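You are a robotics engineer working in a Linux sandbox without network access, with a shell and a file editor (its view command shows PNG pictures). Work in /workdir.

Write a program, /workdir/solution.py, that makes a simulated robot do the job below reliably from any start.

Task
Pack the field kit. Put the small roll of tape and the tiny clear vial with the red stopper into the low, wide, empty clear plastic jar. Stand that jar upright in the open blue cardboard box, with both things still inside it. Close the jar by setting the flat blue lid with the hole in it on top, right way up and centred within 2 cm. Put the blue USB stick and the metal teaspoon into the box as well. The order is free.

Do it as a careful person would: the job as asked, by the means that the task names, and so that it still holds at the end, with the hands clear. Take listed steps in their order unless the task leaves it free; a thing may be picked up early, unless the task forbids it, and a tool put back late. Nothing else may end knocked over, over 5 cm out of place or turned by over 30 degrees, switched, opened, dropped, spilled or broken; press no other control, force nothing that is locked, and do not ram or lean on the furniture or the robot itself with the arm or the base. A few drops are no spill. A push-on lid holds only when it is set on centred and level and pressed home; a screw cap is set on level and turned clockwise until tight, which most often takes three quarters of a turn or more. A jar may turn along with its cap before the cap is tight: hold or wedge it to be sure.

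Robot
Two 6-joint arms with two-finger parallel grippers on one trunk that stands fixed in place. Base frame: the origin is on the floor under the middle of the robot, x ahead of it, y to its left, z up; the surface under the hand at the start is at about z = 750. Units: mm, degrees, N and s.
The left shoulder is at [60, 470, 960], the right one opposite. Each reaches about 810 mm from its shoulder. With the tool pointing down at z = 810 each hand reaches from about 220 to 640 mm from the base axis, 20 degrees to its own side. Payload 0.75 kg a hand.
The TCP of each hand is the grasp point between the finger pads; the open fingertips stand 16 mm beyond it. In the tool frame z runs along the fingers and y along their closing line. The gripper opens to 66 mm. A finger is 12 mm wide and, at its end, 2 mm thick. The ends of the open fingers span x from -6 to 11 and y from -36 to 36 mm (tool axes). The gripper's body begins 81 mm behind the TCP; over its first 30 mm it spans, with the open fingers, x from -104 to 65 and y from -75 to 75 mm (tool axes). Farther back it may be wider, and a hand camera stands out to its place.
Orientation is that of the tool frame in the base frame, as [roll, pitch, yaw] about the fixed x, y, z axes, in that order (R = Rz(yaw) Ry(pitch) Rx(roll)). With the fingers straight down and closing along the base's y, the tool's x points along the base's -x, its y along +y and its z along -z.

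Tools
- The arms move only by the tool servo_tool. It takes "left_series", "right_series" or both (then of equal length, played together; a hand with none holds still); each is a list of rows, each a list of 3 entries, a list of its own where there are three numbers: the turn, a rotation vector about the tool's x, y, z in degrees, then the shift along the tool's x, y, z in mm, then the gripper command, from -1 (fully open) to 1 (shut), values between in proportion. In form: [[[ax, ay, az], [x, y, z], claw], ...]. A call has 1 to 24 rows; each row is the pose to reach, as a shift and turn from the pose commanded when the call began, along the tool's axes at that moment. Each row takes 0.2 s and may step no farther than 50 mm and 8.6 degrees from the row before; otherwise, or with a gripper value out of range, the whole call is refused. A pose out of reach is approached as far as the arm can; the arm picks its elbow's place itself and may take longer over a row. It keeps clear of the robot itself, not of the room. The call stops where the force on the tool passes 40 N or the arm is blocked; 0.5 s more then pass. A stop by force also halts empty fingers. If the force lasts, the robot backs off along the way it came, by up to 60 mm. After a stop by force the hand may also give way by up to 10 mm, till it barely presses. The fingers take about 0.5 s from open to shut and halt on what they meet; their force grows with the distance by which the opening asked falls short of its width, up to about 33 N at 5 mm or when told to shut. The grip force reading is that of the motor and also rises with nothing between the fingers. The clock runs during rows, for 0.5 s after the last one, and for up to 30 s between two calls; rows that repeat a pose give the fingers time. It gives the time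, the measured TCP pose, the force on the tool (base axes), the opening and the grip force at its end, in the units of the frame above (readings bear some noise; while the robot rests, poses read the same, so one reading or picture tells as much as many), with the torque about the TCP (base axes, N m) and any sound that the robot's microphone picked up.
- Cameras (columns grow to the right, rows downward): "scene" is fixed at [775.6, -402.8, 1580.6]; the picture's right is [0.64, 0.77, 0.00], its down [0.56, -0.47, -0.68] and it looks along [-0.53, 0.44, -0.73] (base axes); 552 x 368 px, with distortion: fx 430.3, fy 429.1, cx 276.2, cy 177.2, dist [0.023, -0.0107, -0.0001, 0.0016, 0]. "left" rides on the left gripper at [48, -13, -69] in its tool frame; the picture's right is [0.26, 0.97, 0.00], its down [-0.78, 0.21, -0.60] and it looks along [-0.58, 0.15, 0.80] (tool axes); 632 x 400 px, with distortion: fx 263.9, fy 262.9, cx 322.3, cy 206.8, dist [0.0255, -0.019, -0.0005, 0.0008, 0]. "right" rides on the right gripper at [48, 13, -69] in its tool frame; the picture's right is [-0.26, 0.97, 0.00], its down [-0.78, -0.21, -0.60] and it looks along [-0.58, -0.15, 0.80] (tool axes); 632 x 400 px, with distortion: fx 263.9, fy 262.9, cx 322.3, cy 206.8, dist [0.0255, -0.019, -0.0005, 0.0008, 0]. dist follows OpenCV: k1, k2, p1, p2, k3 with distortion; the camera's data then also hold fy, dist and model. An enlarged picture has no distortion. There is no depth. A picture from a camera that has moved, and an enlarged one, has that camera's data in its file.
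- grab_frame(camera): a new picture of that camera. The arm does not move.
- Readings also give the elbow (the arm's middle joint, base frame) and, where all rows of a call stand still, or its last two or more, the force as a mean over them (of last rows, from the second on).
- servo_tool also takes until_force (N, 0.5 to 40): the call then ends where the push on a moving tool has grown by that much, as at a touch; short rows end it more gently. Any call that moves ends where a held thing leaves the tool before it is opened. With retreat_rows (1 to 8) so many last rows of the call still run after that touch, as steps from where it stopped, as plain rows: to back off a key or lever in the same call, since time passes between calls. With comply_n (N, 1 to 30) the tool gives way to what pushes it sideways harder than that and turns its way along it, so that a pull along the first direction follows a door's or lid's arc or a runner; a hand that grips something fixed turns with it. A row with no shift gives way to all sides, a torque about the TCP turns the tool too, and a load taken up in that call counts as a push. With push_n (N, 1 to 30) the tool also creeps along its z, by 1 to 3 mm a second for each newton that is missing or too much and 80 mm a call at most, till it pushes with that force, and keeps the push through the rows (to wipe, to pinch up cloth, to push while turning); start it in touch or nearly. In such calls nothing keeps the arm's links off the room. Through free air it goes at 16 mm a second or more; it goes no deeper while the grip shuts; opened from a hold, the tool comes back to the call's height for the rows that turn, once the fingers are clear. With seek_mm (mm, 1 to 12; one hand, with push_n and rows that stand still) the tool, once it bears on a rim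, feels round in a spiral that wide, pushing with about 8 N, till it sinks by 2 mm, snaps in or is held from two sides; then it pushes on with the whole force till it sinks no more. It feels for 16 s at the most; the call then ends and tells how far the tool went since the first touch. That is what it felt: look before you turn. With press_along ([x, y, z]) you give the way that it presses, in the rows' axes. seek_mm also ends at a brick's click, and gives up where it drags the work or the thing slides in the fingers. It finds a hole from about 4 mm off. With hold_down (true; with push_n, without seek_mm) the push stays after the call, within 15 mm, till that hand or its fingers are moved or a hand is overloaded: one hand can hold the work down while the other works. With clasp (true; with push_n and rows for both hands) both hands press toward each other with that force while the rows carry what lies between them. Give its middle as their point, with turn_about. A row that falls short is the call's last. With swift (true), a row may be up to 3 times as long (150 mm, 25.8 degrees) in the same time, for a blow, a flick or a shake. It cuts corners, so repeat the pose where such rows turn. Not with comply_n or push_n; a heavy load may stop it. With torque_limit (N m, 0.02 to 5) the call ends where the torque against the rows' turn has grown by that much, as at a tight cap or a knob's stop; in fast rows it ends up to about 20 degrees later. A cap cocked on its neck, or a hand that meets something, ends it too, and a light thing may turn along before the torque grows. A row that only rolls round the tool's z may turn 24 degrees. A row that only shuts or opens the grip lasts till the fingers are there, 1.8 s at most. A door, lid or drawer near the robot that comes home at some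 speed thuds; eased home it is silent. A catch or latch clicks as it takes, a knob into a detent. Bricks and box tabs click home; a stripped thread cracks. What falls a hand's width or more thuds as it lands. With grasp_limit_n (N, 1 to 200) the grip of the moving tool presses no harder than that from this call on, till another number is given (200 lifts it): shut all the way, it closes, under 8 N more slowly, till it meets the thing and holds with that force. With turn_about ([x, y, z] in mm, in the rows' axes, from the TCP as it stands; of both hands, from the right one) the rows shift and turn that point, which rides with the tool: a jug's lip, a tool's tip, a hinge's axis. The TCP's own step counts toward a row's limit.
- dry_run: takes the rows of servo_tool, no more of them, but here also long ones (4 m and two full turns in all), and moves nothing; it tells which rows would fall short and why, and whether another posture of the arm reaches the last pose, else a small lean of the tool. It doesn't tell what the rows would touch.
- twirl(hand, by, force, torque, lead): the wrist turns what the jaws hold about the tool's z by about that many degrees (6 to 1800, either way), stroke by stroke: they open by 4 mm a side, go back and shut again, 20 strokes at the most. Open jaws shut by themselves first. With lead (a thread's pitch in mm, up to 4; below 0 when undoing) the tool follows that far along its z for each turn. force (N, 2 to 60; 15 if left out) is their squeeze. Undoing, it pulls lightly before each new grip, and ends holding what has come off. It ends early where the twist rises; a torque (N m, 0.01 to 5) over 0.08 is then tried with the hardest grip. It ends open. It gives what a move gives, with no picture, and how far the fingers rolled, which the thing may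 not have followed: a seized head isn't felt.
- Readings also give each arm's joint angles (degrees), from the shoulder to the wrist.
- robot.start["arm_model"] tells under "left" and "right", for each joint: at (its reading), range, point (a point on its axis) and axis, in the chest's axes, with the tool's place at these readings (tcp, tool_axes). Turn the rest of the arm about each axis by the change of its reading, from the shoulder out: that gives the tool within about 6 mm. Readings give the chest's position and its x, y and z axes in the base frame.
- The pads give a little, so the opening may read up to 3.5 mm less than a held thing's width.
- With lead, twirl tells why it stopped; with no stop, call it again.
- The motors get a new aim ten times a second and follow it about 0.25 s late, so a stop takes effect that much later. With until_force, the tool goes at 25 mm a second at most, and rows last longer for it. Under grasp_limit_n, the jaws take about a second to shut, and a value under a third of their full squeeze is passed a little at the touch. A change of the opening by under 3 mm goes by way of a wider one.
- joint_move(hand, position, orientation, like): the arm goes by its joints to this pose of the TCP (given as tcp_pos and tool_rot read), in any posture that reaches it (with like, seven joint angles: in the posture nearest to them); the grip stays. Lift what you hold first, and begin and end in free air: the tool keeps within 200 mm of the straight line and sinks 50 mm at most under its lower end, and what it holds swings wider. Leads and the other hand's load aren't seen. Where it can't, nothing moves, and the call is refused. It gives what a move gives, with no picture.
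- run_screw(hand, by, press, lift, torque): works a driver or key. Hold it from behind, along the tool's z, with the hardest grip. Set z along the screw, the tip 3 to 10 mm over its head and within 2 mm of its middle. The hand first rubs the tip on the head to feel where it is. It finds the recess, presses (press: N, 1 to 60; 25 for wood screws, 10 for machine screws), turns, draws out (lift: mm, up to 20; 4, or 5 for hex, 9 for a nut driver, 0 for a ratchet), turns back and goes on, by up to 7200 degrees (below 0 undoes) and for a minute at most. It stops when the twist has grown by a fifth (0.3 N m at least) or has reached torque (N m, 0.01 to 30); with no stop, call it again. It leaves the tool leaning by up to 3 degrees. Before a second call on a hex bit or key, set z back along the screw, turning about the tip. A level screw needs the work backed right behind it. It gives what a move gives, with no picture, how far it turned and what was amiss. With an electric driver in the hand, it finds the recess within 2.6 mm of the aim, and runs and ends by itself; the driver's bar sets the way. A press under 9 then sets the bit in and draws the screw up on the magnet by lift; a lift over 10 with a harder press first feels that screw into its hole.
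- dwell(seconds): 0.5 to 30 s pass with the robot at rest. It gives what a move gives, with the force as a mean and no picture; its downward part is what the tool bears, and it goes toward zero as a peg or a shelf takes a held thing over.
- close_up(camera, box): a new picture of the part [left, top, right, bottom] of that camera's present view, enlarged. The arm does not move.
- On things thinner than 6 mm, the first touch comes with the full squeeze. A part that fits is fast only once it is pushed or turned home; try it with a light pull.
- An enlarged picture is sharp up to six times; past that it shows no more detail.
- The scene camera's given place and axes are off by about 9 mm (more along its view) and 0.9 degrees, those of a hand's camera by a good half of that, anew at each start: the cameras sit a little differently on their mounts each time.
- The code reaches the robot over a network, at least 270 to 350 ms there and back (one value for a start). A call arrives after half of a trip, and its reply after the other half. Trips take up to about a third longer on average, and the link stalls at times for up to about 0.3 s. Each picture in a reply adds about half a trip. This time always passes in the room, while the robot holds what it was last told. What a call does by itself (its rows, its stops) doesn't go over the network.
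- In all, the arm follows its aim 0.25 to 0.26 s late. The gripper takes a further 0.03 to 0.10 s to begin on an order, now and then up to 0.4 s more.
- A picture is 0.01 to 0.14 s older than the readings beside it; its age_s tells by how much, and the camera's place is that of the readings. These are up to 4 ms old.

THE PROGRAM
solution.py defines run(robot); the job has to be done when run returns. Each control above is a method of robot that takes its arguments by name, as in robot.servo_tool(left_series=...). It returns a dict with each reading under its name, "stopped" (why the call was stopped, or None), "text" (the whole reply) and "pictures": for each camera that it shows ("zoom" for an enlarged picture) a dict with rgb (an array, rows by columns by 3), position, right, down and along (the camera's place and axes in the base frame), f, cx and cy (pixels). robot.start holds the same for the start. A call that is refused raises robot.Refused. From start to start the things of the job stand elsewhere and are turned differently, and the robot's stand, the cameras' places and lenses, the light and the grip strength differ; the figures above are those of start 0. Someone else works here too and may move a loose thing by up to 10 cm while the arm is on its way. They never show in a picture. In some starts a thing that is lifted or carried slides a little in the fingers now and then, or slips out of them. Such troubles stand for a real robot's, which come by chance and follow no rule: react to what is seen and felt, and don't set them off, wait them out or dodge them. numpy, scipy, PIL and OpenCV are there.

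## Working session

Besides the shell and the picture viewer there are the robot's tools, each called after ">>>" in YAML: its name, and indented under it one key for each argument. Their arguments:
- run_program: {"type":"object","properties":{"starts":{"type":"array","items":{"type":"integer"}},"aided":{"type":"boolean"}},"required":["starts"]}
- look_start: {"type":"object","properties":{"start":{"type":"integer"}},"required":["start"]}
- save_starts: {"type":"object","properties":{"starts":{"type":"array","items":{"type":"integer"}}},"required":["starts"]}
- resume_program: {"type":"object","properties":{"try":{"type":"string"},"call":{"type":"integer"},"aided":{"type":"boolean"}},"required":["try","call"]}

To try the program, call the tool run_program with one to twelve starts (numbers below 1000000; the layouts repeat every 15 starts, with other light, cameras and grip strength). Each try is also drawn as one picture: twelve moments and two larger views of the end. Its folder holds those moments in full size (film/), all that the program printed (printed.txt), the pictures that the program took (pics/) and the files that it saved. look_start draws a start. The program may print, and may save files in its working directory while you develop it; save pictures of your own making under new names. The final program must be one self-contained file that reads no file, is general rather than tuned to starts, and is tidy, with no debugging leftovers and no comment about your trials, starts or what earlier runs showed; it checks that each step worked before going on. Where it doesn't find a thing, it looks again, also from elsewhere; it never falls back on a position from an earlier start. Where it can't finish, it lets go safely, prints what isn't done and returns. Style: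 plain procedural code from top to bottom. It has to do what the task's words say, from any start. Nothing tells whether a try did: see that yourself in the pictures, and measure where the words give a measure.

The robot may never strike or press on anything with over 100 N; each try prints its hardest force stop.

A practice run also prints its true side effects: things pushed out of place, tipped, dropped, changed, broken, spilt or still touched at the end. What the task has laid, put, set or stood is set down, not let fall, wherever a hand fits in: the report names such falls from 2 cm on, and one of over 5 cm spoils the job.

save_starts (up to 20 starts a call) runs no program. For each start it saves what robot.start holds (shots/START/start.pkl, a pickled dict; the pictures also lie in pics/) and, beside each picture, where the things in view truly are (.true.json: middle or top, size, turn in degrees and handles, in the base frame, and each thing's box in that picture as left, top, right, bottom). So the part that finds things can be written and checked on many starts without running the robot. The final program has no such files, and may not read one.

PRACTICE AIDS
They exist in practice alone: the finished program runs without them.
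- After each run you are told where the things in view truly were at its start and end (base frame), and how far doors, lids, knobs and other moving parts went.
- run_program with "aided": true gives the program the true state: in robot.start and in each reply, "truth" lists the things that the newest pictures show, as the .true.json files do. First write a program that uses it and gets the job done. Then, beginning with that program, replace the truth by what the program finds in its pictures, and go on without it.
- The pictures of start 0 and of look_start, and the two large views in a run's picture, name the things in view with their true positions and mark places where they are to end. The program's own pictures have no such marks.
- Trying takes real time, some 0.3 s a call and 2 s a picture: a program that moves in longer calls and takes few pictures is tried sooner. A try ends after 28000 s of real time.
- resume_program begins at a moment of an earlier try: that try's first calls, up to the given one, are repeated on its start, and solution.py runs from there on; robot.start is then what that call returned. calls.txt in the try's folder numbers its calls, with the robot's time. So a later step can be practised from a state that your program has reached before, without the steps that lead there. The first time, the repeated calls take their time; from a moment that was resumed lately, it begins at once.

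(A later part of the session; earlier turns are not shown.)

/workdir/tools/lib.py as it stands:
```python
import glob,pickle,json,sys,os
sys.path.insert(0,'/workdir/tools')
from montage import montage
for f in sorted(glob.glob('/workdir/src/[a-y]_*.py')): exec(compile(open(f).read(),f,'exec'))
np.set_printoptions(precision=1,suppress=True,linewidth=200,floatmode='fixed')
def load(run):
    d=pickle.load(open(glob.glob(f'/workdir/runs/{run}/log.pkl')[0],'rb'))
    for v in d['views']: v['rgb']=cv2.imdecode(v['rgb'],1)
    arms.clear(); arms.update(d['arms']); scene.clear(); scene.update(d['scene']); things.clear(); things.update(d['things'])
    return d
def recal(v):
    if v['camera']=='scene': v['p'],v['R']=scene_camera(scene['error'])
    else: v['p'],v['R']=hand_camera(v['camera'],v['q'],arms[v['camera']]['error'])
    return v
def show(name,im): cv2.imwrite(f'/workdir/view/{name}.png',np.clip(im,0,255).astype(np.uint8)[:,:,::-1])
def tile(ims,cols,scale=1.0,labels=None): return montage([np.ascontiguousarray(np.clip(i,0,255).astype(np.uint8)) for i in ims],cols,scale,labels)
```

>>> run_program:
  starts: [45,46,48,49,50,52,53,54]

```text
start 45: the program ran to its end; ended at 712 s after 283 calls; force stops 0; side effects: none; picture: runs/015_start45/film.png
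truly, at the start (base frame, mm): tape roll middle [248.0, 276.0, 759.0], turned 101.0 degrees; collecting jar middle [615.0, 232.0, 778.0], turned -90.0 degrees; small vial middle [535.0, 196.0, 757.0], turned 0.0 degrees; kit box inside top [323.0, -43.0, 752.0], turned 174.0 degrees; jar lid middle [345.0, 117.0, 757.0], turned -82.0 degrees; usb stick middle [425.0, 70.0, 754.0], turned -107.0 degrees; open kit box middle [323.0, -43.0, 776.0], turned 174.0 degrees; teaspoon middle [282.0, -271.0, 757.0], turned -101.0 degrees; foam disc middle [583.0, 36.0, 767.0], turned 83.0 degrees; filter tube middle [598.0, 34.0, 769.0], turned 83.0 degrees; filter pad middle [593.0, 34.0, 764.0], turned 84.0 degrees; quartz sand sachet middle [591.0, 99.0, 759.0]; filter tube middle [649.0, 27.0, 769.0], turned 83.0 degrees; enamel dish middle [650.0, -53.0, 756.0], turned -90.0 degrees; vial stopper middle [535.0, 221.0, 758.0], turned 0.0 degrees; filter tube middle [663.0, 85.0, 769.0], turned -39.0 degrees
truly, at the end (base frame, mm): tape roll middle [271.0, -23.0, 765.0], turned 74.0 degrees; collecting jar middle [267.0, -31.0, 777.0], turned -27.0 degrees; small vial middle [272.0, -24.0, 778.0], turned -161.0 degrees; kit box inside top [323.0, -43.0, 752.0], turned 174.0 degrees; jar lid middle [268.0, -30.0, 804.0], turned -94.0 degrees; usb stick middle [327.0, -26.0, 756.0], turned -113.0 degrees; open kit box middle [323.0, -43.0, 776.0], turned 174.0 degrees; teaspoon middle [337.0, -59.0, 759.0], turned 18.0 degrees; sponge middle [555.0, -620.0, 766.0]; porcelain sand sachet middle [575.0, 310.0, 758.0]
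truly, parts that move: salt jar clasp turns from 0 (shut) to 155 (open) degrees: 155 at the start, 155 to 155 on the way, 155 at the end
p:spoon p:stick p:jar p:tape p:vial p:lid The kit is packed.

start 46: the program ran to its end; ended at 1280 s after 442 calls; force stops 0; side effects: none; picture: runs/015_start46/film.png
truly, at the start (base frame, mm): tape roll middle [308.0, 304.0, 759.0], turned 21.0 degrees; collecting jar middle [615.0, 232.0, 778.0], turned -90.0 degrees; small vial middle [535.0, 196.0, 757.0], turned 0.0 degrees; kit box inside top [349.0, 42.0, 752.0], turned -177.0 degrees; jar lid middle [357.0, 197.0, 757.0], turned -67.0 degrees; usb stick middle [470.0, 233.0, 754.0], turned -18.0 degrees; open kit box middle [349.0, 42.0, 776.0], turned -177.0 degrees; teaspoon middle [395.0, -204.0, 757.0], turned -138.0 degrees; foam disc middle [583.0, 36.0, 767.0], turned 83.0 degrees; filter tube middle [598.0, 34.0, 769.0], turned 83.0 degrees; quartz sand sachet middle [591.0, 99.0, 759.0]; filter tube middle [649.0, 27.0, 769.0], turned 83.0 degrees; vial stopper middle [535.0, 221.0, 758.0], turned 0.0 degrees; enamel dish middle [650.0, -53.0, 756.0], turned -90.0 degrees; funnel middle [637.0, 148.0, 772.0], turned -90.0 degrees; filter tube middle [663.0, 85.0, 769.0], turned -39.0 degrees
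truly, at the end (base frame, mm): tape roll middle [290.0, 54.0, 765.0], turned -10.0 degrees; collecting jar middle [299.0, 55.0, 777.0], turned 164.0 degrees; small vial middle [295.0, 57.0, 778.0], turned -54.0 degrees; kit box inside top [349.0, 42.0, 752.0], turned -177.0 degrees; jar lid middle [298.0, 56.0, 804.0], turned -87.0 degrees; usb stick middle [411.0, 31.0, 756.0], turned 39.0 degrees; open kit box middle [349.0, 42.0, 776.0], turned -177.0 degrees; teaspoon middle [369.0, 41.0, 759.0], turned 39.0 degrees; sponge middle [555.0, -620.0, 766.0]; vial stopper middle [315.0, 72.0, 778.0], turned -54.0 degrees
truly, parts that move: salt jar clasp turns from 0 (shut) to 155 (open) degrees: 155 at the start, 155 to 155 on the way, 155 at the end; soda jar clasp turns from 0 (shut) to 155 (open) degrees: 155 at the start, 155 to 155 on the way, 155 at the end
p:spoon p:spoon s:spoon p:spoon s:spoon p:spoon s:spoon p:spoon s:spoon p:stick s:stick p:jar s:jar p:tape s:tape p:vial s:vial p:lid s:lid The kit is packed.

start 48: the program ran to its end; ended at 670 s after 264 calls; force stops 0; side effects: none; picture: runs/015_start48/film.png
truly, at the start (base frame, mm): tape roll middle [257.0, 348.0, 759.0], turned -74.0 degrees; collecting jar middle [615.0, 232.0, 778.0], turned -90.0 degrees; kit box inside top [408.0, 16.0, 752.0], turned 87.0 degrees; jar lid middle [279.0, 107.0, 757.0], turned -9.0 degrees; usb stick middle [422.0, 232.0, 754.0], turned 173.0 degrees; open kit box middle [408.0, 16.0, 776.0], turned 87.0 degrees; teaspoon middle [298.0, -177.0, 757.0], turned -31.0 degrees; foam disc middle [583.0, 36.0, 767.0], turned 83.0 degrees; filter tube middle [598.0, 34.0, 769.0], turned 83.0 degrees; vial stopper middle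 [535.0, 221.0, 758.0], turned 0.0 degrees; porcelain sand sachet middle [575.0, 310.0, 758.0]; quartz sand sachet middle [591.0, 99.0, 759.0]; filter tube middle [649.0, 27.0, 769.0], turned 83.0 degrees; enamel dish middle [650.0, -53.0, 756.0], turned -90.0 degrees; funnel middle [637.0, 148.0, 772.0], turned -90.0 degrees; filter tube middle [663.0, 85.0, 769.0], turned -39.0 degrees
truly, at the end (base frame, mm): tape roll middle [402.0, 68.0, 765.0], turned -95.0 degrees; collecting jar middle [409.0, 68.0, 777.0], turned 153.0 degrees; small vial middle [405.0, 68.0, 778.0], turned -66.0 degrees; kit box inside top [408.0, 16.0, 752.0], turned 87.0 degrees; jar lid middle [410.0, 68.0, 804.0], turned 4.0 degrees; usb stick middle [386.0, 21.0, 756.0], turned 159.0 degrees; open kit box middle [408.0, 16.0, 776.0], turned 87.0 degrees; teaspoon middle [410.0, -10.0, 759.0], turned -129.0 degrees; sponge middle [555.0, -620.0, 766.0]; porcelain sand sachet middle [575.0, 310.0, 758.0]
truly, parts that move: salt jar clasp turns from 0 (shut) to 155 (open) degrees: 155 at the start, 155 to 155 on the way, 155 at the end
p:spoon p:stick p:jar p:tape p:vial p:lid The kit is packed.

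start 49: the program ran to its end; ended at 743 s after 289 calls; force stops 0; side effects: none; picture: runs/015_start49/film.png
truly, at the start (base frame, mm): tape roll middle [281.0, 307.0, 759.0], turned -116.0 degrees; collecting jar middle [565.0, 182.0, 778.0], turned -90.0 degrees; small vial middle [485.0, 146.0, 757.0], turned 0.0 degrees; kit box inside top [330.0, -70.0, 752.0], turned 0.0 degrees; jar lid middle [297.0, 131.0, 757.0], turned 49.0 degrees; usb stick middle [304.0, 43.0, 754.0], turned -159.0 degrees; open kit box middle [330.0, -70.0, 776.0], turned 0.0 degrees; teaspoon middle [368.0, -191.0, 757.0], turned 175.0 degrees; vial stopper middle [485.0, 171.0, 758.0], turned 0.0 degrees; porcelain sand sachet middle [525.0, 261.0, 758.0]; foam disc middle [533.0, -14.0, 767.0], turned 83.0 degrees; filter tube middle [548.0, -16.0, 769.0], turned 83.0 degrees; filter pad middle [543.0, -15.0, 764.0], turned 84.0 degrees; quartz sand sachet middle [541.0, 49.0, 759.0]; filter tube middle [599.0, -22.0, 769.0], turned 83.0 degrees; funnel middle [587.0, 98.0, 772.0], turned -90.0 degrees
truly, at the end (base frame, mm): tape roll middle [277.0, -61.0, 765.0], turned -150.0 degrees; collecting jar middle [273.0, -67.0, 777.0], turned -116.0 degrees; small vial middle [274.0, -60.0, 778.0], turned 102.0 degrees; kit box inside top [330.0, -70.0, 752.0], turned 0.0 degrees; jar lid middle [274.0, -66.0, 804.0], turned 46.0 degrees; usb stick middle [390.0, -97.0, 756.0], turned -36.0 degrees; open kit box middle [330.0, -70.0, 776.0], turned 0.0 degrees; teaspoon middle [346.0, -70.0, 759.0], turned 36.0 degrees; sponge middle [505.0, -670.0, 766.0]; porcelain sand sachet middle [525.0, 261.0, 758.0]; small bag middle [600.0, 383.0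, 753.0], turned -94.0 degrees; vial stopper middle [249.0, -65.0, 778.0], turned 102.0 degrees
truly, parts that move: salt jar clasp turns from 0 (shut) to 155 (open) degrees: 155 at the start, 155 to 155 on the way, 155 at the end
p:spoon p:stick p:jar p:tape p:vial p:lid The kit is packed.

start 50: the program ran to its end; ended at 694 s after 278 calls; force stops 0; side effects: none; picture: runs/015_start50/film.png
truly, at the start (base frame, mm): tape roll middle [303.0, 262.0, 759.0], turned 63.0 degrees; collecting jar middle [565.0, 132.0, 778.0], turned -90.0 degrees; small vial middle [485.0, 96.0, 757.0], turned 0.0 degrees; kit box inside top [325.0, -168.0, 752.0], turned -91.0 degrees; jar lid middle [262.0, 43.0, 757.0], turned -126.0 degrees; usb stick middle [403.0, 123.0, 754.0], turned -29.0 degrees; open kit box middle [325.0, -168.0, 776.0], turned -91.0 degrees; teaspoon middle [285.0, -360.0, 757.0], turned -95.0 degrees; foam disc middle [533.0, -64.0, 767.0], turned 83.0 degrees; filter tube middle [548.0, -66.0, 769.0], turned 83.0 degrees; filter pad middle [543.0, -66.0, 764.0], turned 84.0 degrees; quartz sand sachet middle [541.0, -1.0, 759.0]; vial stopper middle [485.0, 121.0, 758.0], turned 0.0 degrees; filter tube middle [599.0, -73.0, 769.0], turned 83.0 degrees; porcelain sand sachet middle [525.0, 210.0, 758.0]; enamel dish middle [600.0, -153.0, 756.0], turned -90.0 degrees
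truly, at the end (base frame, mm): tape roll middle [302.0, -118.0, 765.0], turned 106.0 degrees; collecting jar middle [310.0, -112.0, 777.0], turned -125.0 degrees; small vial middle [309.0, -111.0, 778.0], turned 6.0 degrees; kit box inside top [326.0, -168.0, 752.0], turned -92.0 degrees; jar lid middle [311.0, -110.0, 807.0], turned -140.0 degrees; usb stick middle [364.0, -114.0, 756.0], turned -69.0 degrees; open kit box middle [326.0, -168.0, 776.0], turned -92.0 degrees; teaspoon middle [320.0, -194.0, 759.0], turned -128.0 degrees; sponge middle [505.0, -720.0, 766.0]; vial stopper middle [306.0, -86.0, 778.0], turned 6.0 degrees; porcelain sand sachet middle [525.0, 210.0, 758.0]
truly, parts that move: lamp head turns from 0 (shut) to 45 (open) degrees: -0 at the start, -0 to -0 on the way, -0 at the end; salt jar clasp turns from 0 (shut) to 155 (open) degrees: 155 at the start, 155 to 155 on the way, 155 at the end
p:spoon p:stick p:jar p:tape p:vial p:lid The kit is packed.

start 52: the program ran to its end; ended at 811 s after 308 calls; force stops 0; side effects: none; picture: runs/015_start52/film.png
truly, at the start (base frame, mm): tape roll middle [277.0, 331.0, 759.0], turned -70.0 degrees; collecting jar middle [565.0, 182.0, 778.0], turned -90.0 degrees; small vial middle [485.0, 146.0, 757.0], turned 0.0 degrees; kit box inside top [341.0, -72.0, 752.0], turned -163.0 degrees; jar lid middle [333.0, 92.0, 757.0], turned -17.0 degrees; usb stick middle [393.0, 181.0, 754.0], turned 21.0 degrees; open kit box middle [341.0, -72.0, 776.0], turned -163.0 degrees; teaspoon middle [319.0, -220.0, 757.0], turned -155.0 degrees; porcelain sand sachet middle [525.0, 260.0, 758.0]; small bag middle [600.0, 383.0, 753.0], turned -94.0 degrees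; granite sachet middle [637.0, 269.0, 760.0]; vial stopper middle [485.0, 171.0, 758.0], turned 0.0 degrees; lamp head middle [605.0, 380.0, 1303.0], turned to -0.0 degrees (shut 0.0, open 45.0); blue jumper wire middle [673.0, 371.0, 753.0]; foam disc middle [533.0, -14.0, 767.0], turned 83.0 degrees; three-core jumper wire middle [679.0, 378.0, 753.0]
truly, at the end (base frame, mm): tape roll middle [286.0, -81.0, 765.0], turned -27.0 degrees; collecting jar middle [288.0, -74.0, 777.0], turned -116.0 degrees; small vial middle [287.0, -81.0, 778.0], turned -30.0 degrees; kit box inside top [341.0, -72.0, 752.0], turned -163.0 degrees; jar lid middle [288.0, -73.0, 804.0], turned -13.0 degrees; usb stick middle [414.0, -76.0, 756.0], turned -31.0 degrees; open kit box middle [341.0, -72.0, 776.0], turned -163.0 degrees; teaspoon middle [370.0, -63.0, 759.0], turned -127.0 degrees; sponge middle [505.0, -670.0, 766.0]; porcelain sand sachet middle [525.0, 260.0, 758.0]; small bag middle [600.0, 383.0, 753.0], turned -94.0 degrees
truly, parts that move: lamp head turns from 0 (shut) to 45 (open) degrees: -0 at the start, -0 to -0 on the way, -0 at the end; salt jar clasp turns from 0 (shut) to 155 (open) degrees: 155 at the start, 155 to 155 on the way, 155 at the end
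p:spoon p:stick p:jar p:left p:jar p:tape p:vial p:lid The kit is packed.

start 53: the program ran to its end; ended at 753 s after 299 calls; force stops 0; side effects: none; picture: runs/015_start53/film.png
truly, at the start (base frame, mm): tape roll middle [420.0, 253.0, 759.0], turned 133.0 degrees; collecting jar middle [615.0, 132.0, 778.0], turned -90.0 degrees; small vial middle [535.0, 96.0, 757.0], turned 0.0 degrees; kit box inside top [401.0, -88.0, 752.0], turned 2.0 degrees; jar lid middle [266.0, 40.0, 757.0], turned -22.0 degrees; usb stick middle [466.0, 68.0, 754.0], turned 92.0 degrees; open kit box middle [401.0, -88.0, 776.0], turned 2.0 degrees; teaspoon middle [427.0, -276.0, 757.0], turned 126.0 degrees; vial stopper middle [535.0, 121.0, 758.0], turned 0.0 degrees; porcelain sand sachet middle [575.0, 211.0, 758.0]; foam disc middle [583.0, -64.0, 767.0], turned 83.0 degrees; filter tube middle [598.0, -66.0, 769.0], turned 83.0 degrees; filter pad middle [593.0, -65.0, 764.0], turned 84.0 degrees; quartz sand sachet middle [591.0, -1.0, 759.0]; small bag middle [650.0, 333.0, 753.0], turned -94.0 degrees; funnel middle [637.0, 48.0, 772.0], turned -90.0 degrees
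truly, at the end (base frame, mm): tape roll middle [360.0, -73.0, 765.0], turned -49.0 degrees; collecting jar middle [351.0, -75.0, 777.0], turned 176.0 degrees; small vial middle [356.0, -74.0, 778.0], turned 67.0 degrees; kit box inside top [401.0, -88.0, 752.0], turned 2.0 degrees; jar lid middle [351.0, -75.0, 804.0], turned -37.0 degrees; usb stick middle [462.0, -110.0, 756.0], turned -35.0 degrees; open kit box middle [401.0, -88.0, 776.0], turned 2.0 degrees; teaspoon middle [418.0, -87.0, 759.0], turned 38.0 degrees; sponge middle [555.0, -720.0, 766.0]
truly, parts that move: salt jar clasp turns from 0 (shut) to 155 (open) degrees: 155 at the start, 155 to 155 on the way, 155 at the end; soda jar clasp turns from 0 (shut) to 155 (open) degrees: 155 at the start, 155 to 155 on the way, 155 at the end
p:spoon p:stick p:jar p:tape p:vial p:lid The kit is packed.

start 54: the program ran to its end; ended at 675 s after 269 calls; force stops 0; side effects: none; picture: runs/015_start54/film.png
truly, at the start (base frame, mm): tape roll middle [263.0, 331.0, 759.0], turned 179.0 degrees; collecting jar middle [565.0, 182.0, 778.0], turned -90.0 degrees; small vial middle [485.0, 146.0, 757.0], turned 0.0 degrees; kit box inside top [315.0, -61.0, 752.0], turned -8.0 degrees; jar lid middle [367.0, 106.0, 757.0], turned 129.0 degrees; usb stick middle [368.0, 206.0, 754.0], turned 103.0 degrees; open kit box middle [315.0, -61.0, 776.0], turned -8.0 degrees; teaspoon middle [252.0, -300.0, 757.0], turned -26.0 degrees; foam disc middle [533.0, -14.0, 767.0], turned 83.0 degrees; filter tube middle [548.0, -16.0, 769.0], turned 83.0 degrees; filter pad middle [543.0, -16.0, 764.0], turned 84.0 degrees; quartz sand sachet middle [541.0, 49.0, 759.0]; filter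 tube middle [599.0, -23.0, 769.0], turned 83.0 degrees; vial stopper middle [485.0, 171.0, 758.0], turned 0.0 degrees; funnel middle [587.0, 98.0, 772.0], turned -90.0 degrees; enamel dish middle [600.0, -103.0, 756.0], turned -90.0 degrees
truly, at the end (base frame, mm): tape roll middle [261.0, -36.0, 765.0], turned 143.0 degrees; collecting jar middle [270.0, -38.0, 777.0], turned -130.0 degrees; small vial middle [266.0, -35.0, 778.0], turned -79.0 degrees; kit box inside top [315.0, -61.0, 752.0], turned -8.0 degrees; jar lid middle [270.0, -39.0, 804.0], turned 111.0 degrees; usb stick middle [323.0, -46.0, 756.0], turned -116.0 degrees; open kit box middle [315.0, -61.0, 776.0], turned -8.0 degrees; teaspoon middle [337.0, -76.0, 759.0], turned 16.0 degrees; sponge middle [505.0, -670.0, 766.0]; porcelain sand sachet middle [525.0, 260.0, 758.0]; small bag middle [600.0, 383.0, 753.0], turned -94.0 degrees
truly, parts that move: lamp head turns from 0 (shut) to 45 (open) degrees: -0 at the start, -0 to -0 on the way, -0 at the end; salt jar clasp turns from 0 (shut) to 155 (open) degrees: 155 at the start, 155 to 155 on the way, 155 at the end
p:spoon p:stick p:jar p:tape p:vial p:lid The kit is packed.
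```

```bash
cd /workdir; head -75 runs/015_start46/trace.txt | cut -c1-90 | uniq -c; awk '/pack jar/{f=1} /pack tape/{f=0} f' runs/015_start52/trace.txt | cut -c1-100
```

```text
      1 calibrate left = True 
      1 calibrate right = True 
      1 sighted_anywhere box = 0.95 [351.1  43.4 750.0] y4 
      1 sighted_anywhere jar = None 
      1 sighted_anywhere tape = None 
      1 sighted_anywhere lid = None 
      1 sighted_anywhere vial = None 
      1 sighted_anywhere stick = None 
      1 sighted_anywhere spoon = 0.79 [759.2 235.5 750.0] y97 
      1 > pack spoon call 74
      2  plan spoon = None 
      1  forget spoon = None 
      1 > pack spoon call 74
      1  > search spoon call 74
      1   sighted_anywhere spoon = 0.73 [342.0 337.0 750.0] y142 
      1  search spoon = True 
      1  plan spoon = cost 1 left lean 0 tip 0 y142 
      1  sighted spoon = None  v42
      1  sighted spoon = None  v43
      1  sighted spoon = None  v44
      1  sighted spoon = None  v45
      1  forget spoon = None 
      1  pick_up spoon left = False w66.1
      1 > pack spoon call 94
      1  > search spoon call 94
      1   sighted_anywhere spoon = 0.75 [753.2 306.2 750.0] y260 
      1  search spoon = True 
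      2  plan spoon = None 
      1  forget spoon = None 
      1 > pack spoon call 103
      1  > search spoon call 103
      1   sighted_anywhere spoon = 0.65 [754.0 244.2 750.0] y96 
      1  search spoon = True 
      2  plan spoon = None 
      1  forget spoon = None 
      1 > pack spoon call 111
      1  > search spoon call 111
      1   sighted_anywhere spoon = 0.58 [760.2 304.5 750.0] y98 
      3   sighted_anywhere spoon = None 
      1   sighted_anywhere spoon = 0.53 [419.2 506.0 750.0] y227 
      7   sighted_anywhere spoon = None 
      1   sighted_anywhere spoon = 0.54 [ 748.8 -110.0  750.0] y140 
      1   sighted_anywhere spoon = 0.56 [ 394.8 -201.8  750.0] y221 
      1   sighted_anywhere spoon = None 
      1   sighted_anywhere spoon = 0.59 [ 745.5 -343.5  750.0] y142 
      1   sighted_anywhere spoon = 0.69 [ 397.8 -200.5  750.0] y222 
      1  search spoon = True 
      1  plan spoon = cost 3 right lean -5 tip 0 y222 
      1  sighted spoon = 0.75 [ 397.2 -200.5  750.0] y222 d[-0.5  0.0  0.0] v86
      1  lower right = True w26.4 miss[ 0.6  0.1 -0.2]
      1  sighted spoon = 0.63 [ 395.2 -202.0  750.0] y223 d[-2.0 -1.5  0.0] v87
      1  lower right = True w26.6 miss[-0.8 -0.5 -0.2]
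      1  pick_up spoon right = True w5.2
      1  best_end right = [371.1  44.6 752.0] y40 
      1  sighted box = 0.79 [350.8  43.3 750.0] y3 d[-0.4 -0.1  0.0] v88
      1  sighted spoon = None  v89
      1  lower right = True w5.2 miss[0.6 0.7 0.5]
      1  let_go right = None w66.2
      1  take_home right = True 
      1  sighted spoon = 1.04 [362.9  36.5 752.0] y39 d[-8.8 -8.8 -0.5] v90
      1 > pack stick call 193
      1  > search stick call 193
      2   sighted_anywhere stick = None 
> pack jar call 132
 plan jar = cost 19 left lean 5 tip 0 y320 
 sighted jar = 0.73 [566.0 184.2 753.0] y0 d[ 2.2 -0.8  0.0] v40
 lower left = True w21.5 miss[-0.5 -0.1 -0.4]
 sighted jar = 0.80 [566.0 184.5 753.0] y0 d[0.0 0.2 0.0] v41
 lower left = True w21.5 miss[-0.1  0.1 -1.8]
 pick_up jar left = True w3.4
 best_end left = [289.7 -74.1 752.0] y306 
 sighted box = None  v42
 take_home left = False 
 > put_aside left call 153
  best_end left = [260.0  30.0 750.0] y300 
  lower left = True w3.4 miss[-0.2  0.5 -0.4]
  let_go left = None w65.8
> pack jar call 165
 plan jar = cost 16 right lean 0 tip 0 y240 
 sighted jar = 0.53 [261.5  30.4 750.0] y0 d[1.8 0.0 0.4] v43
 lower right = True w22.0 miss[ 0.6  0.3 -0.1]
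 sighted jar = 0.62 [261.8  29.9 750.0] y0 d[ 0.2 -0.5  0.0] v44
 lower right = True w22.0 miss[ 0.4 -0.0 -0.4]
 pick_up jar right = True w2.2
 best_end right = [289.7 -74.1 752.0] y234 
 sighted box = 0.79 [343.0 -70.0 750.0] y18 d[ 0.1 -0.1  0.0] v45
 sighted jar = None  v46
 lower right = True w2.2 miss[0.7 0.6 0.7]
 let_go right = None w66.1
 take_home right = True 
 sighted jar = 0.87 [291.2 -74.6 752.0] y0 d[ 0.8 -1.2 -0.7] v47
```

```bash
cd /workdir; ls; wc -l src/*.py; ls runs | tail -20; cat tools/v.py; cat tools/build.sh
```

```text
__pycache__
old
pics
runs
shots
solution.py
src
start0
tools
view
  155 src/a_head.py
   99 src/b_cam.py
  143 src/c_move.py
  163 src/d_cal.py
  276 src/f_find.py
  184 src/g_plan.py
  182 src/h_look.py
  227 src/i_steps.py
   18 src/y_begin.py
   37 src/z_run.py
 1484 total
011_start44
011_start47
011_start51
012_start39
012_start40
012_start44
013_start33
013_start34
013_start43
014_start33
014_start34
014_start43
015_start45
015_start46
015_start48
015_start49
015_start50
015_start52
015_start53
015_start54
from lib import *
d=load(sys.argv[1]); ns=[int(x) for x in sys.argv[2].split(',')]
show('a',tile([d['views'][n]['rgb'] for n in ns],min(3,len(ns)) if len(ns)!=4 else 2,float(sys.argv[3]) if len(sys.argv)>3 else 0.85,['%d %s call %d'%(n,d['views'][n]['camera'],d['views'][n]['call']) for n in ns]))
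#!/bin/bash
cd /workdir
case "$1" in
 final) cat src/[a-z]_*.py > solution.py;;
 dev) cat src/[a-z]_*.py tools/dbg_tail.py $2 > solution.py;;
 *) cat src/[a-y]_*.py $1 tools/dbg_tail.py > solution.py;;
esac
python3 -m py_compile solution.py && wc -l solution.py
```

```bash
cd /workdir; cat src/a_head.py src/b_cam.py src/c_move.py
```

```text
"""Packs the field kit: jar into the box, tape and vial into the jar, stick and spoon into the box, lid on the jar.

The arms and cameras are first calibrated against each other on the triangles of the tablecloth. After that every
thing is found by fitting its shape in the pictures, looked at again just before it is gripped and while it is held,
and checked where it has been set down. Units are mm and degrees, places are in the base frame.
"""
import contextlib
import functools
import itertools

import cv2
import numpy as np
from scipy.optimize import least_squares
from scipy.spatial import cKDTree
from scipy.spatial.transform import Rotation

TABLE = 750.0
CARRY = TABLE + 75  # the level of a thing's underside while it is carried
CLEAR = TABLE + 100  # the least level of the fingertips while they travel open
WORK_AREA = (150, 780, -560, 560)
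UP = np.array([0.0, 0.0, 1.0])
TIP = np.array([3.0, 0.0, 16.0])  # the middle between the fingertips' ends, in the tool frame
SIDE = {"left": 1, "right": -1}

# Each part of a thing is an upright prism over a rounded rectangle, given in the thing's own frame:
# middle along x, half length and half width without the rounding, radius of the rounding, height.
SHAPES = {"box": [(0, 100, 60, 0, 52)],
          "jar": [(0, 0, 0, 36, 50)],
          "tape": [(0, 0, 0, 21.5, 18)],
          "lid": [(0, 0, 0, 38, 8), (0, 0, 0, 15.5, 15)],
          "vial": [(0, 20.5, 0, 4.5, 9)],
          "stick": [(0, 21, 0, 9, 9)],
          "spoon": [(47, 8, 0, 14.5, 10), (-20, 45, 0, 5, 14)]}
WALL = {"box": 4, "jar": 2}

# Where the pads bear in the thing's frame, how much lower the fingertips end, the width held, the opening for it.
GRIPS = {"spoon": ((0, 0, 8), 7, 6, 26),
         "stick": ((-5, 0, 4.5), 2.5, 18, 42),
         "jar": ((0, 35, 43), 11, 1, 22),
         "tape": ((0, 16.5, 14), 6, 10, 27),
         "vial": ((0, 0, 4), 3.3, 8, 28),
         "lid": ((0, 0, 12), 3.5, 31, 54)}
HOME = {"spoon": "box", "stick": "box", "jar": "box", "tape": "jar", "vial": "jar", "lid": "jar"}

# What is learnt while the program runs.
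arms = {}
scene = {}
things = {}  # place, turn, and tilt about its own y axis of each thing that is known to be somewhere
set_by_hand = set()  # the things that have been set down, not dropped, where they are
refuted = []  # the names and places of things that a closer look did not show there
fallen = set()  # the things that have slipped from the fingers and may lie askew
lost = set()  # the things that a search of the whole table did not find


# ---------------------------------------------------------------- geometry

def turn(axis, degrees):
    """Rotation matrices about the base axis 0, 1 or 2, for one angle or an array of them."""
    a = np.radians(np.asarray(degrees, float))
    i, j = (axis + 1) % 3, (axis + 2) % 3
    R = np.zeros(a.shape + (3, 3))
    R[..., axis, axis] = 1
    R[..., i, i] = R[..., j, j] = np.cos(a)
    R[..., j, i] = np.sin(a)
    R[..., i, j] = -np.sin(a)
    return R


def from_vector(degrees):
    return Rotation.from_rotvec(degrees, degrees=True).as_matrix()


def to_vector(R):
    return Rotation.from_matrix(R).as_rotvec(degrees=True)


def length(v):
    return np.linalg.norm(v, axis=-1)


def bearing(v):
    return np.degrees(np.arctan2(v[..., 1], v[..., 0]))


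def wrap(degrees):
    return (degrees + 180) % 360 - 180


def shoulder(hand):
    return np.array([60.0, 470.0 * SIDE[hand], 960.0])


def forward(hand, q):
    """TCP and tool axes for the joint angles: heading, shoulder, elbow, forearm roll, wrist pitch, tool roll."""
    q = np.asarray(q, float)
    upper = turn(2, q[..., 0]) @ turn(1, q[..., 1])
    fore = upper @ turn(1, q[..., 2] - 90)
    R = fore @ turn(0, q[..., 3]) @ turn(1, q[..., 4]) @ turn(0, q[..., 5]) @ turn(1, 90)
    return shoulder(hand) + upper @ [60.0, 0.0, 300.0] + 300 * fore[..., 0] + 200 * R[..., 2], R


def inverse(hand, p, R):
    """Joint angles, elbow up, for TCP poses. Beyond its reach the arm comes out stretched."""
    wrist = p - 200 * R[..., 2] - shoulder(hand)
    upper, bend, d = np.hypot(60, 300), np.degrees(np.arctan2(60, 300)), length(wrist)
    elbow = np.degrees(np.arccos(np.clip((d * d - upper ** 2 - 300 ** 2) / (600 * upper), -1, 1)))
    lift = np.degrees(np.arccos(np.clip((d * d + upper ** 2 - 300 ** 2) / (2 * d * upper), -1, 1)))
    q = [bearing(wrist), np.degrees(np.arccos(wrist[..., 2] / d)) - lift - bend, elbow + bend]
    M = np.swapaxes(turn(2, q[0]) @ turn(1, q[1] + q[2] - 90), -1, -2) @ R @ turn(1, -90)
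    q += [np.degrees(np.arctan2(M[..., 1, 0], -M[..., 2, 0])), np.degrees(np.arccos(np.clip(M[..., 0, 0], -1, 1))),
          np.degrees(np.arctan2(M[..., 0, 1], M[..., 0, 2]))]
    return np.stack(q, -1)


def true_tool(hand, q, error):
    """The true TCP and tool axes at the joint readings q.

    error holds the offsets of the six joints, the shift (3) and tilt (2) of the arm's foot, and the shift (3) and
    turn (3) of the camera on its mount.
    """
    tcp, tool = forward(hand, q + error[:6])
    tilt = from_vector([error[9], error[10], 0])
    return shoulder(hand) + error[6:9] + (tcp - shoulder(hand)) @ tilt.T, tilt @ tool


def joints_for(hand, p, R):
    """The joint readings at which the tool is truly at these poses."""
    error = arms[hand]["error"]
    tilt = from_vector([error[9], error[10], 0])
    return inverse(hand, (p - shoulder(hand) - error[6:9]) @ tilt + shoulder(hand), tilt.T @ R) - error[:6]


def corner_gap(aside, above):
    """The signed distance from an upright solid, from how far a point is beside it and above it."""
    return np.where((aside > 0) & (above > 0), np.hypot(aside, above), np.maximum(aside, above))


def within_reach(hand, q, opening=66):
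    """Whether joint readings are within their ranges and keep the hand off the robot's base and shoulder."""
    hull = [[x, y, z] for x in (-104, -50, 10, 71) for y in (-24, 24) for z in (-81, -100)]
    for back in (0, 11, 22, 33, 44, 55, 68, 97):
        half = min(37, 8 + 0.43 * back)
        hull += [[x, y * (opening / 2 + half), 16 - back] for x in (-half, half) for y in (-1, 1)]
    tcp, tool = forward(hand, q)
    points = tcp[..., None, :] + hull @ np.swapaxes(tool, -1, -2)
    gap = np.minimum(corner_gap(points[..., 0] - 167, points[..., 2] - 840),
                     corner_gap(length((points - shoulder(hand))[..., :2]) - 80, points[..., 2] - 950))
    return np.all((q > [-120, -60, 30, -80, 14, -168]) & (q < [120, 66, 168, 80, 118, 168]), -1) & (gap.min(-1) > 5)


def pointing(heading, lean=0.0, spin=0.0):
    """Tool axes with the fingers down, their ends leaning toward the heading, spun about their own axis."""
    return turn(2, heading) @ turn(1, -np.asarray(lean, float)) @ turn(2, spin) @ turn(1, 180)


# ---------------------------------------------------------------- cameras

def as_given(picture):
    """A view: the picture with its lens and with the camera's place as the robot gives it."""
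    R = Rotation.from_matrix(np.array([picture[k] for k in ("right", "down", "along")], float).T).as_matrix()
    K = np.array([[picture["f"], 0, picture["cx"]], [0, picture.get("fy", picture["f"]), picture["cy"]], [0, 0, 1.0]])
    return {"rgb": picture["rgb"], "K": K, "dist": np.array(picture.get("dist", np.zeros(5)), float),
            "p": np.array(picture["position"], float), "R": R}


def read_joints(hand, view):
    """The joint readings at which a hand's view, as given, was taken."""
    p, R = arms[hand]["mount"]
    tool = view["R"] @ R.T
    return inverse(hand, view["p"] - tool @ p, tool)


def hand_camera(hand, q, error):
    """True place and axes of a hand's camera at the joint readings q."""
    tcp, tool = true_tool(hand, q, error)
    p, R = arms[hand]["mount"]
    return tcp + tool @ (p + error[11:14]), tool @ from_vector(error[14:17]) @ R


def scene_camera(error):
    return scene["p"] + error[:3], from_vector(error[3:]) @ scene["R"]


def corrected(camera, picture):
    view = as_given(picture)
    view["camera"] = camera
    if camera == "scene":
        view["p"], view["R"] = scene_camera(scene["error"])
    else:
        view["q"], view["width"] = read_joints(camera, view), arms[camera]["width"]
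        view["p"], view["R"] = hand_camera(camera, view["q"], arms[camera]["error"])
    return view


def photo(robot, camera):
    return corrected(camera, robot.grab_frame(camera=camera)["pictures"][camera])


def enlarged(robot, camera, box):
    return corrected(camera, robot.close_up(camera=camera, box=[int(v) for v in box])["pictures"]["zoom"])


def scene_tiles(robot):
    """Threefold enlargements of all parts of the scene picture that show the work area."""
    height, width = scene["view"]["rgb"].shape[:2]
    uv = project(scene["view"], grid(WORK_AREA, TABLE, 20))
    boxes = [[(width - 6) * i / 3, (height - 4) * j / 3, (width - 6) * (i + 1) / 3 + 6, (height - 4) * (j + 1) / 3 + 4]
             for j in range(3) for i in range(3)]
    return [enlarged(robot, "scene", b) for b in boxes if np.all((uv > b[:2]) & (uv < b[2:]), -1).sum() > 3]


def project(view, points):
    """Pixels of points; those far outside the lens's field land far outside the picture."""
    d = (np.asarray(points, float) - view["p"]) @ view["R"]
    x, y = d[..., 0] / np.maximum(d[..., 2], 1e-3), d[..., 1] / np.maximum(d[..., 2], 1e-3)
    k1, k2, p1, p2 = view["dist"][:4]
    r2 = x * x + y * y
    g = 1 + k1 * r2 + k2 * r2 * r2
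    uv = np.stack([x * g + 2 * p1 * x * y + p2 * (r2 + 2 * x * x), y * g + 2 * p2 * x * y + p1 * (r2 + 2 * y * y)], -1)
    return np.where((r2 < 3)[..., None], uv * view["K"].diagonal()[:2] + view["K"][:2, 2], -9999)


def in_picture(view, uv, margin=0):
    height, width = view["rgb"].shape[:2]
    return np.all((uv >= margin) & (uv <= [width - 1 - margin, height - 1 - margin]), -1)


def on_level(p, rays, z):
    """Where rays from the point p meet the level z."""
    return p + rays * ((z - p[..., 2]) / np.minimum(rays[..., 2], -1e-3))[..., None]


def grid(window, z, step=1.0):
    """Points on the level z over a window (x from, x to, y from, y to); rows run along x."""
    x, y = np.meshgrid(np.arange(window[0], window[1], step), np.arange(window[2], window[3], step), indexing="ij")
    return np.stack([x, y, np.full_like(x, z)], -1)


def sample(views, points):
    """The colours at an array of points (rows by columns by 3), and where any of the views holds them."""
    colours = np.zeros(points.shape, np.float32)
    seen = np.zeros(points.shape[:2], bool)
    for view in views:
        uv = project(view, points).astype(np.float32)
        inside = in_picture(view, uv)
        colours[inside] = cv2.remap(view["rgb"], uv[..., 0], uv[..., 1], cv2.INTER_LINEAR)[inside]
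        seen |= inside
    return colours, seen


def disc(diameter):
    return cv2.getStructuringElement(cv2.MORPH_ELLIPSE, (diameter, diameter))


# ---------------------------------------------------------------- moving the soft arms

def note(reply):
    """Keeps the readings of a reply."""
    for hand, arm in arms.items():
        arm["read"] = (np.array(reply[hand + "_tcp_pos"], float),
                       Rotation.from_euler("xyz", reply[hand + "_tool_rot"], degrees=True).as_matrix())
        arm["q"] = inverse(hand, *arm["read"])
        arm["width"] = reply[hand + "_grip_width"]


def where(hand):
    return true_tool(hand, arms[hand]["q"], arms[hand]["error"])


def go_by_joints(robot, hand, p, R):
    """An absolute command, after which the commanded pose is known again."""
    angles = Rotation.from_matrix(R).as_euler("xyz", degrees=True)
    note(robot.joint_move(hand=hand, position=[float(v) for v in p], orientation=[float(v) for v in angles]))
    arms[hand].update(command=inverse(hand, p, R), lost=False)


def regain_command(robot, hand):
    """After a stop the commanded pose is only roughly known. In free air it is set anew."""
    p, R = where(hand)
    if arms[hand]["lost"] and (p + R @ TIP)[2] > CARRY - 5:
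        with contextlib.suppress(robot.Refused):
            go_by_joints(robot, hand, *forward(hand, arms[hand]["command"]))


def in_short_steps(hand, commands):
    """Puts further commands between those that lie too far apart for one row."""
    commands = np.vstack([arms[hand]["command"], commands])
    ps, Rs = forward(hand, commands)
    steps = np.maximum(length(np.diff(ps, axis=0)) / 45, length(to_vector(Rs[1:] @ np.swapaxes(Rs[:-1], 1, 2))) / 8)
    return np.vstack([np.linspace(a, b, int(n) + 2)[1:] for a, b, n in zip(commands, commands[1:], steps)])


def play(robot, hand, commands, **options):
    """Sends joint commands as rows of tool poses. False if the arm was stopped or fell short."""
    arm = arms[hand]
    commands = in_short_steps(hand, commands)
    for first in range(0, len(commands), 24):
        p0, R0 = forward(hand, arm["command"])
        ps, Rs = forward(hand, commands[first:first + 24])
        rows = [[to_vector(R0.T @ R).tolist(), ((p - p0) @ R0).tolist(), arm["claw"]] for p, R in zip(ps, Rs)]
        reply = robot.servo_tool(**{hand + "_series": rows}, **options)
        note(reply)
        arm["command"] = commands[first:first + 24][-1]
        if reply["stopped"] or "out of reach" in reply["text"]:
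            arm.update(command=arm["q"] - arm["lag"].mean(0), lost=True)
            return False
    return True


def eased(rows):
    t = np.linspace(0, 1, int(max(2, np.ceil(1.5 * rows))) + 1)[1:, None]
    return t * t * (3 - 2 * t)


def straight_path(hand, q0, p, R, speed):
    """Joint readings, one set for each row, that take the wrist straight to its goal and keep a held thing level."""
    p0, R0 = true_tool(hand, q0, arms[hand]["error"])
    change = joints_for(hand, p, R) - q0
    rough_yaw = change[0] - change[5]
    twist = R @ R0.T
    yaw = rough_yaw + wrap(np.degrees(np.arctan2(twist[1, 0] - twist[0, 1], twist[0, 0] + twist[1, 1])) - rough_yaw)
    tilt = to_vector(turn(2, -yaw) @ twist)
    t = eased(max(length(p - p0) / speed, np.hypot(yaw, length(tilt)) / min(6, speed / 3)))
    Rs = turn(2, yaw * t[:, 0]) @ from_vector(t * tilt) @ R0
    swing = 200 * (Rs[..., 2] - R0[:, 2] - t * (R[:, 2] - R0[:, 2])) * [1, 1, 0]
    return joints_for(hand, p0 + t * (p - p0) + swing, Rs)


def joint_path(hand, p, R):
    """Joint readings that go evenly to a pose, raised where the tool would dip on the way."""
    q0, p0 = arms[hand]["q"], where(hand)[0]
    change = joints_for(hand, p, R) - q0
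    t = eased(max(length(p - p0) / 35, length(change[3:]) / 7))
    ps, Rs = true_tool(hand, q0 + t * change, arms[hand]["error"])
    ps[:, 2] = np.maximum(ps[:, 2], min(p[2], p0[2]))
    return joints_for(hand, ps, Rs)


def follow(robot, hand, path, touching):
    """Leads each joint by the lag that its friction causes, and ends with the commands that keep it at rest."""
    arm = arms[hand]
    resting = arm["lag"].mean(0)
    lag, way, last, commands = arm["q"] - arm["command"], np.zeros(6), arm["q"], []
    for q in path:
        moving = np.abs(q - last) > 0.04
        way = np.where(moving, np.sign(q - last), way)
        last = np.where(moving, q, last)
        wanted = np.where(way > 0, arm["lag"][0], np.where(way < 0, arm["lag"][1], lag))
        lag = lag + np.clip(wanted - lag, -1.2, 1.2)
        commands.append(q - lag)
    commands += [path[-1] - wanted] * 3 + [path[-1] - resting]
    moved = np.abs(path[-1] - path[max(0, len(path) - 6)]) + np.abs(path[-1] - arm["q"]) / 4 > 0.3
    if not play(robot, hand, np.array(commands)):
        return False
    short = arm["q"] - path[-1]
    if not touching and np.abs(short).max() < 1.2:
        arm["lag"] += 0.4 * short * moved * [way > 0, way < 0]
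    return True


def move(robot, hand, p, R, speed=35.0, within=None, touching=False):
    """Takes the tool truly to a pose, at up to speed mm a row. Returns how far it ends from there."""
    for _ in range(4):
        regain_command(robot, hand)
        if not follow(robot, hand, straight_path(hand, arms[hand]["q"], p, R, speed), touching):
            break
        if within is None or length(where(hand)[0] - p) < within:
            break
    return length(where(hand)[0] - p)


def rise(robot, hand, z, speed=20.0):
    """Lifts the tool straight up, if its fingertips are under the level z."""
    p, R = where(hand)
    missing = z - (p + R @ TIP)[2]
    if missing > 5:
        move(robot, hand, p + missing * UP, R, speed)


def travel(robot, hand, p, R):
    """Takes an empty hand to a pose high over the things on the table."""
    rise(robot, hand, CLEAR)
    regain_command(robot, hand)
    follow(robot, hand, joint_path(hand, p, R), False)


def set_fingers(robot, hand, opening, **options):
    """Opens or shuts the fingers where they are. Returns the opening that they read."""
    arms[hand]["claw"] = float(np.clip(1 - opening / 33, -1, 1))
    play(robot, hand, np.array([arms[hand]["command"]] * 5), **options)
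    return arms[hand]["width"]


def parking_pose(hand):
    return np.array([230.0, 470.0 * SIDE[hand], 960.0]), pointing(0.0)
```

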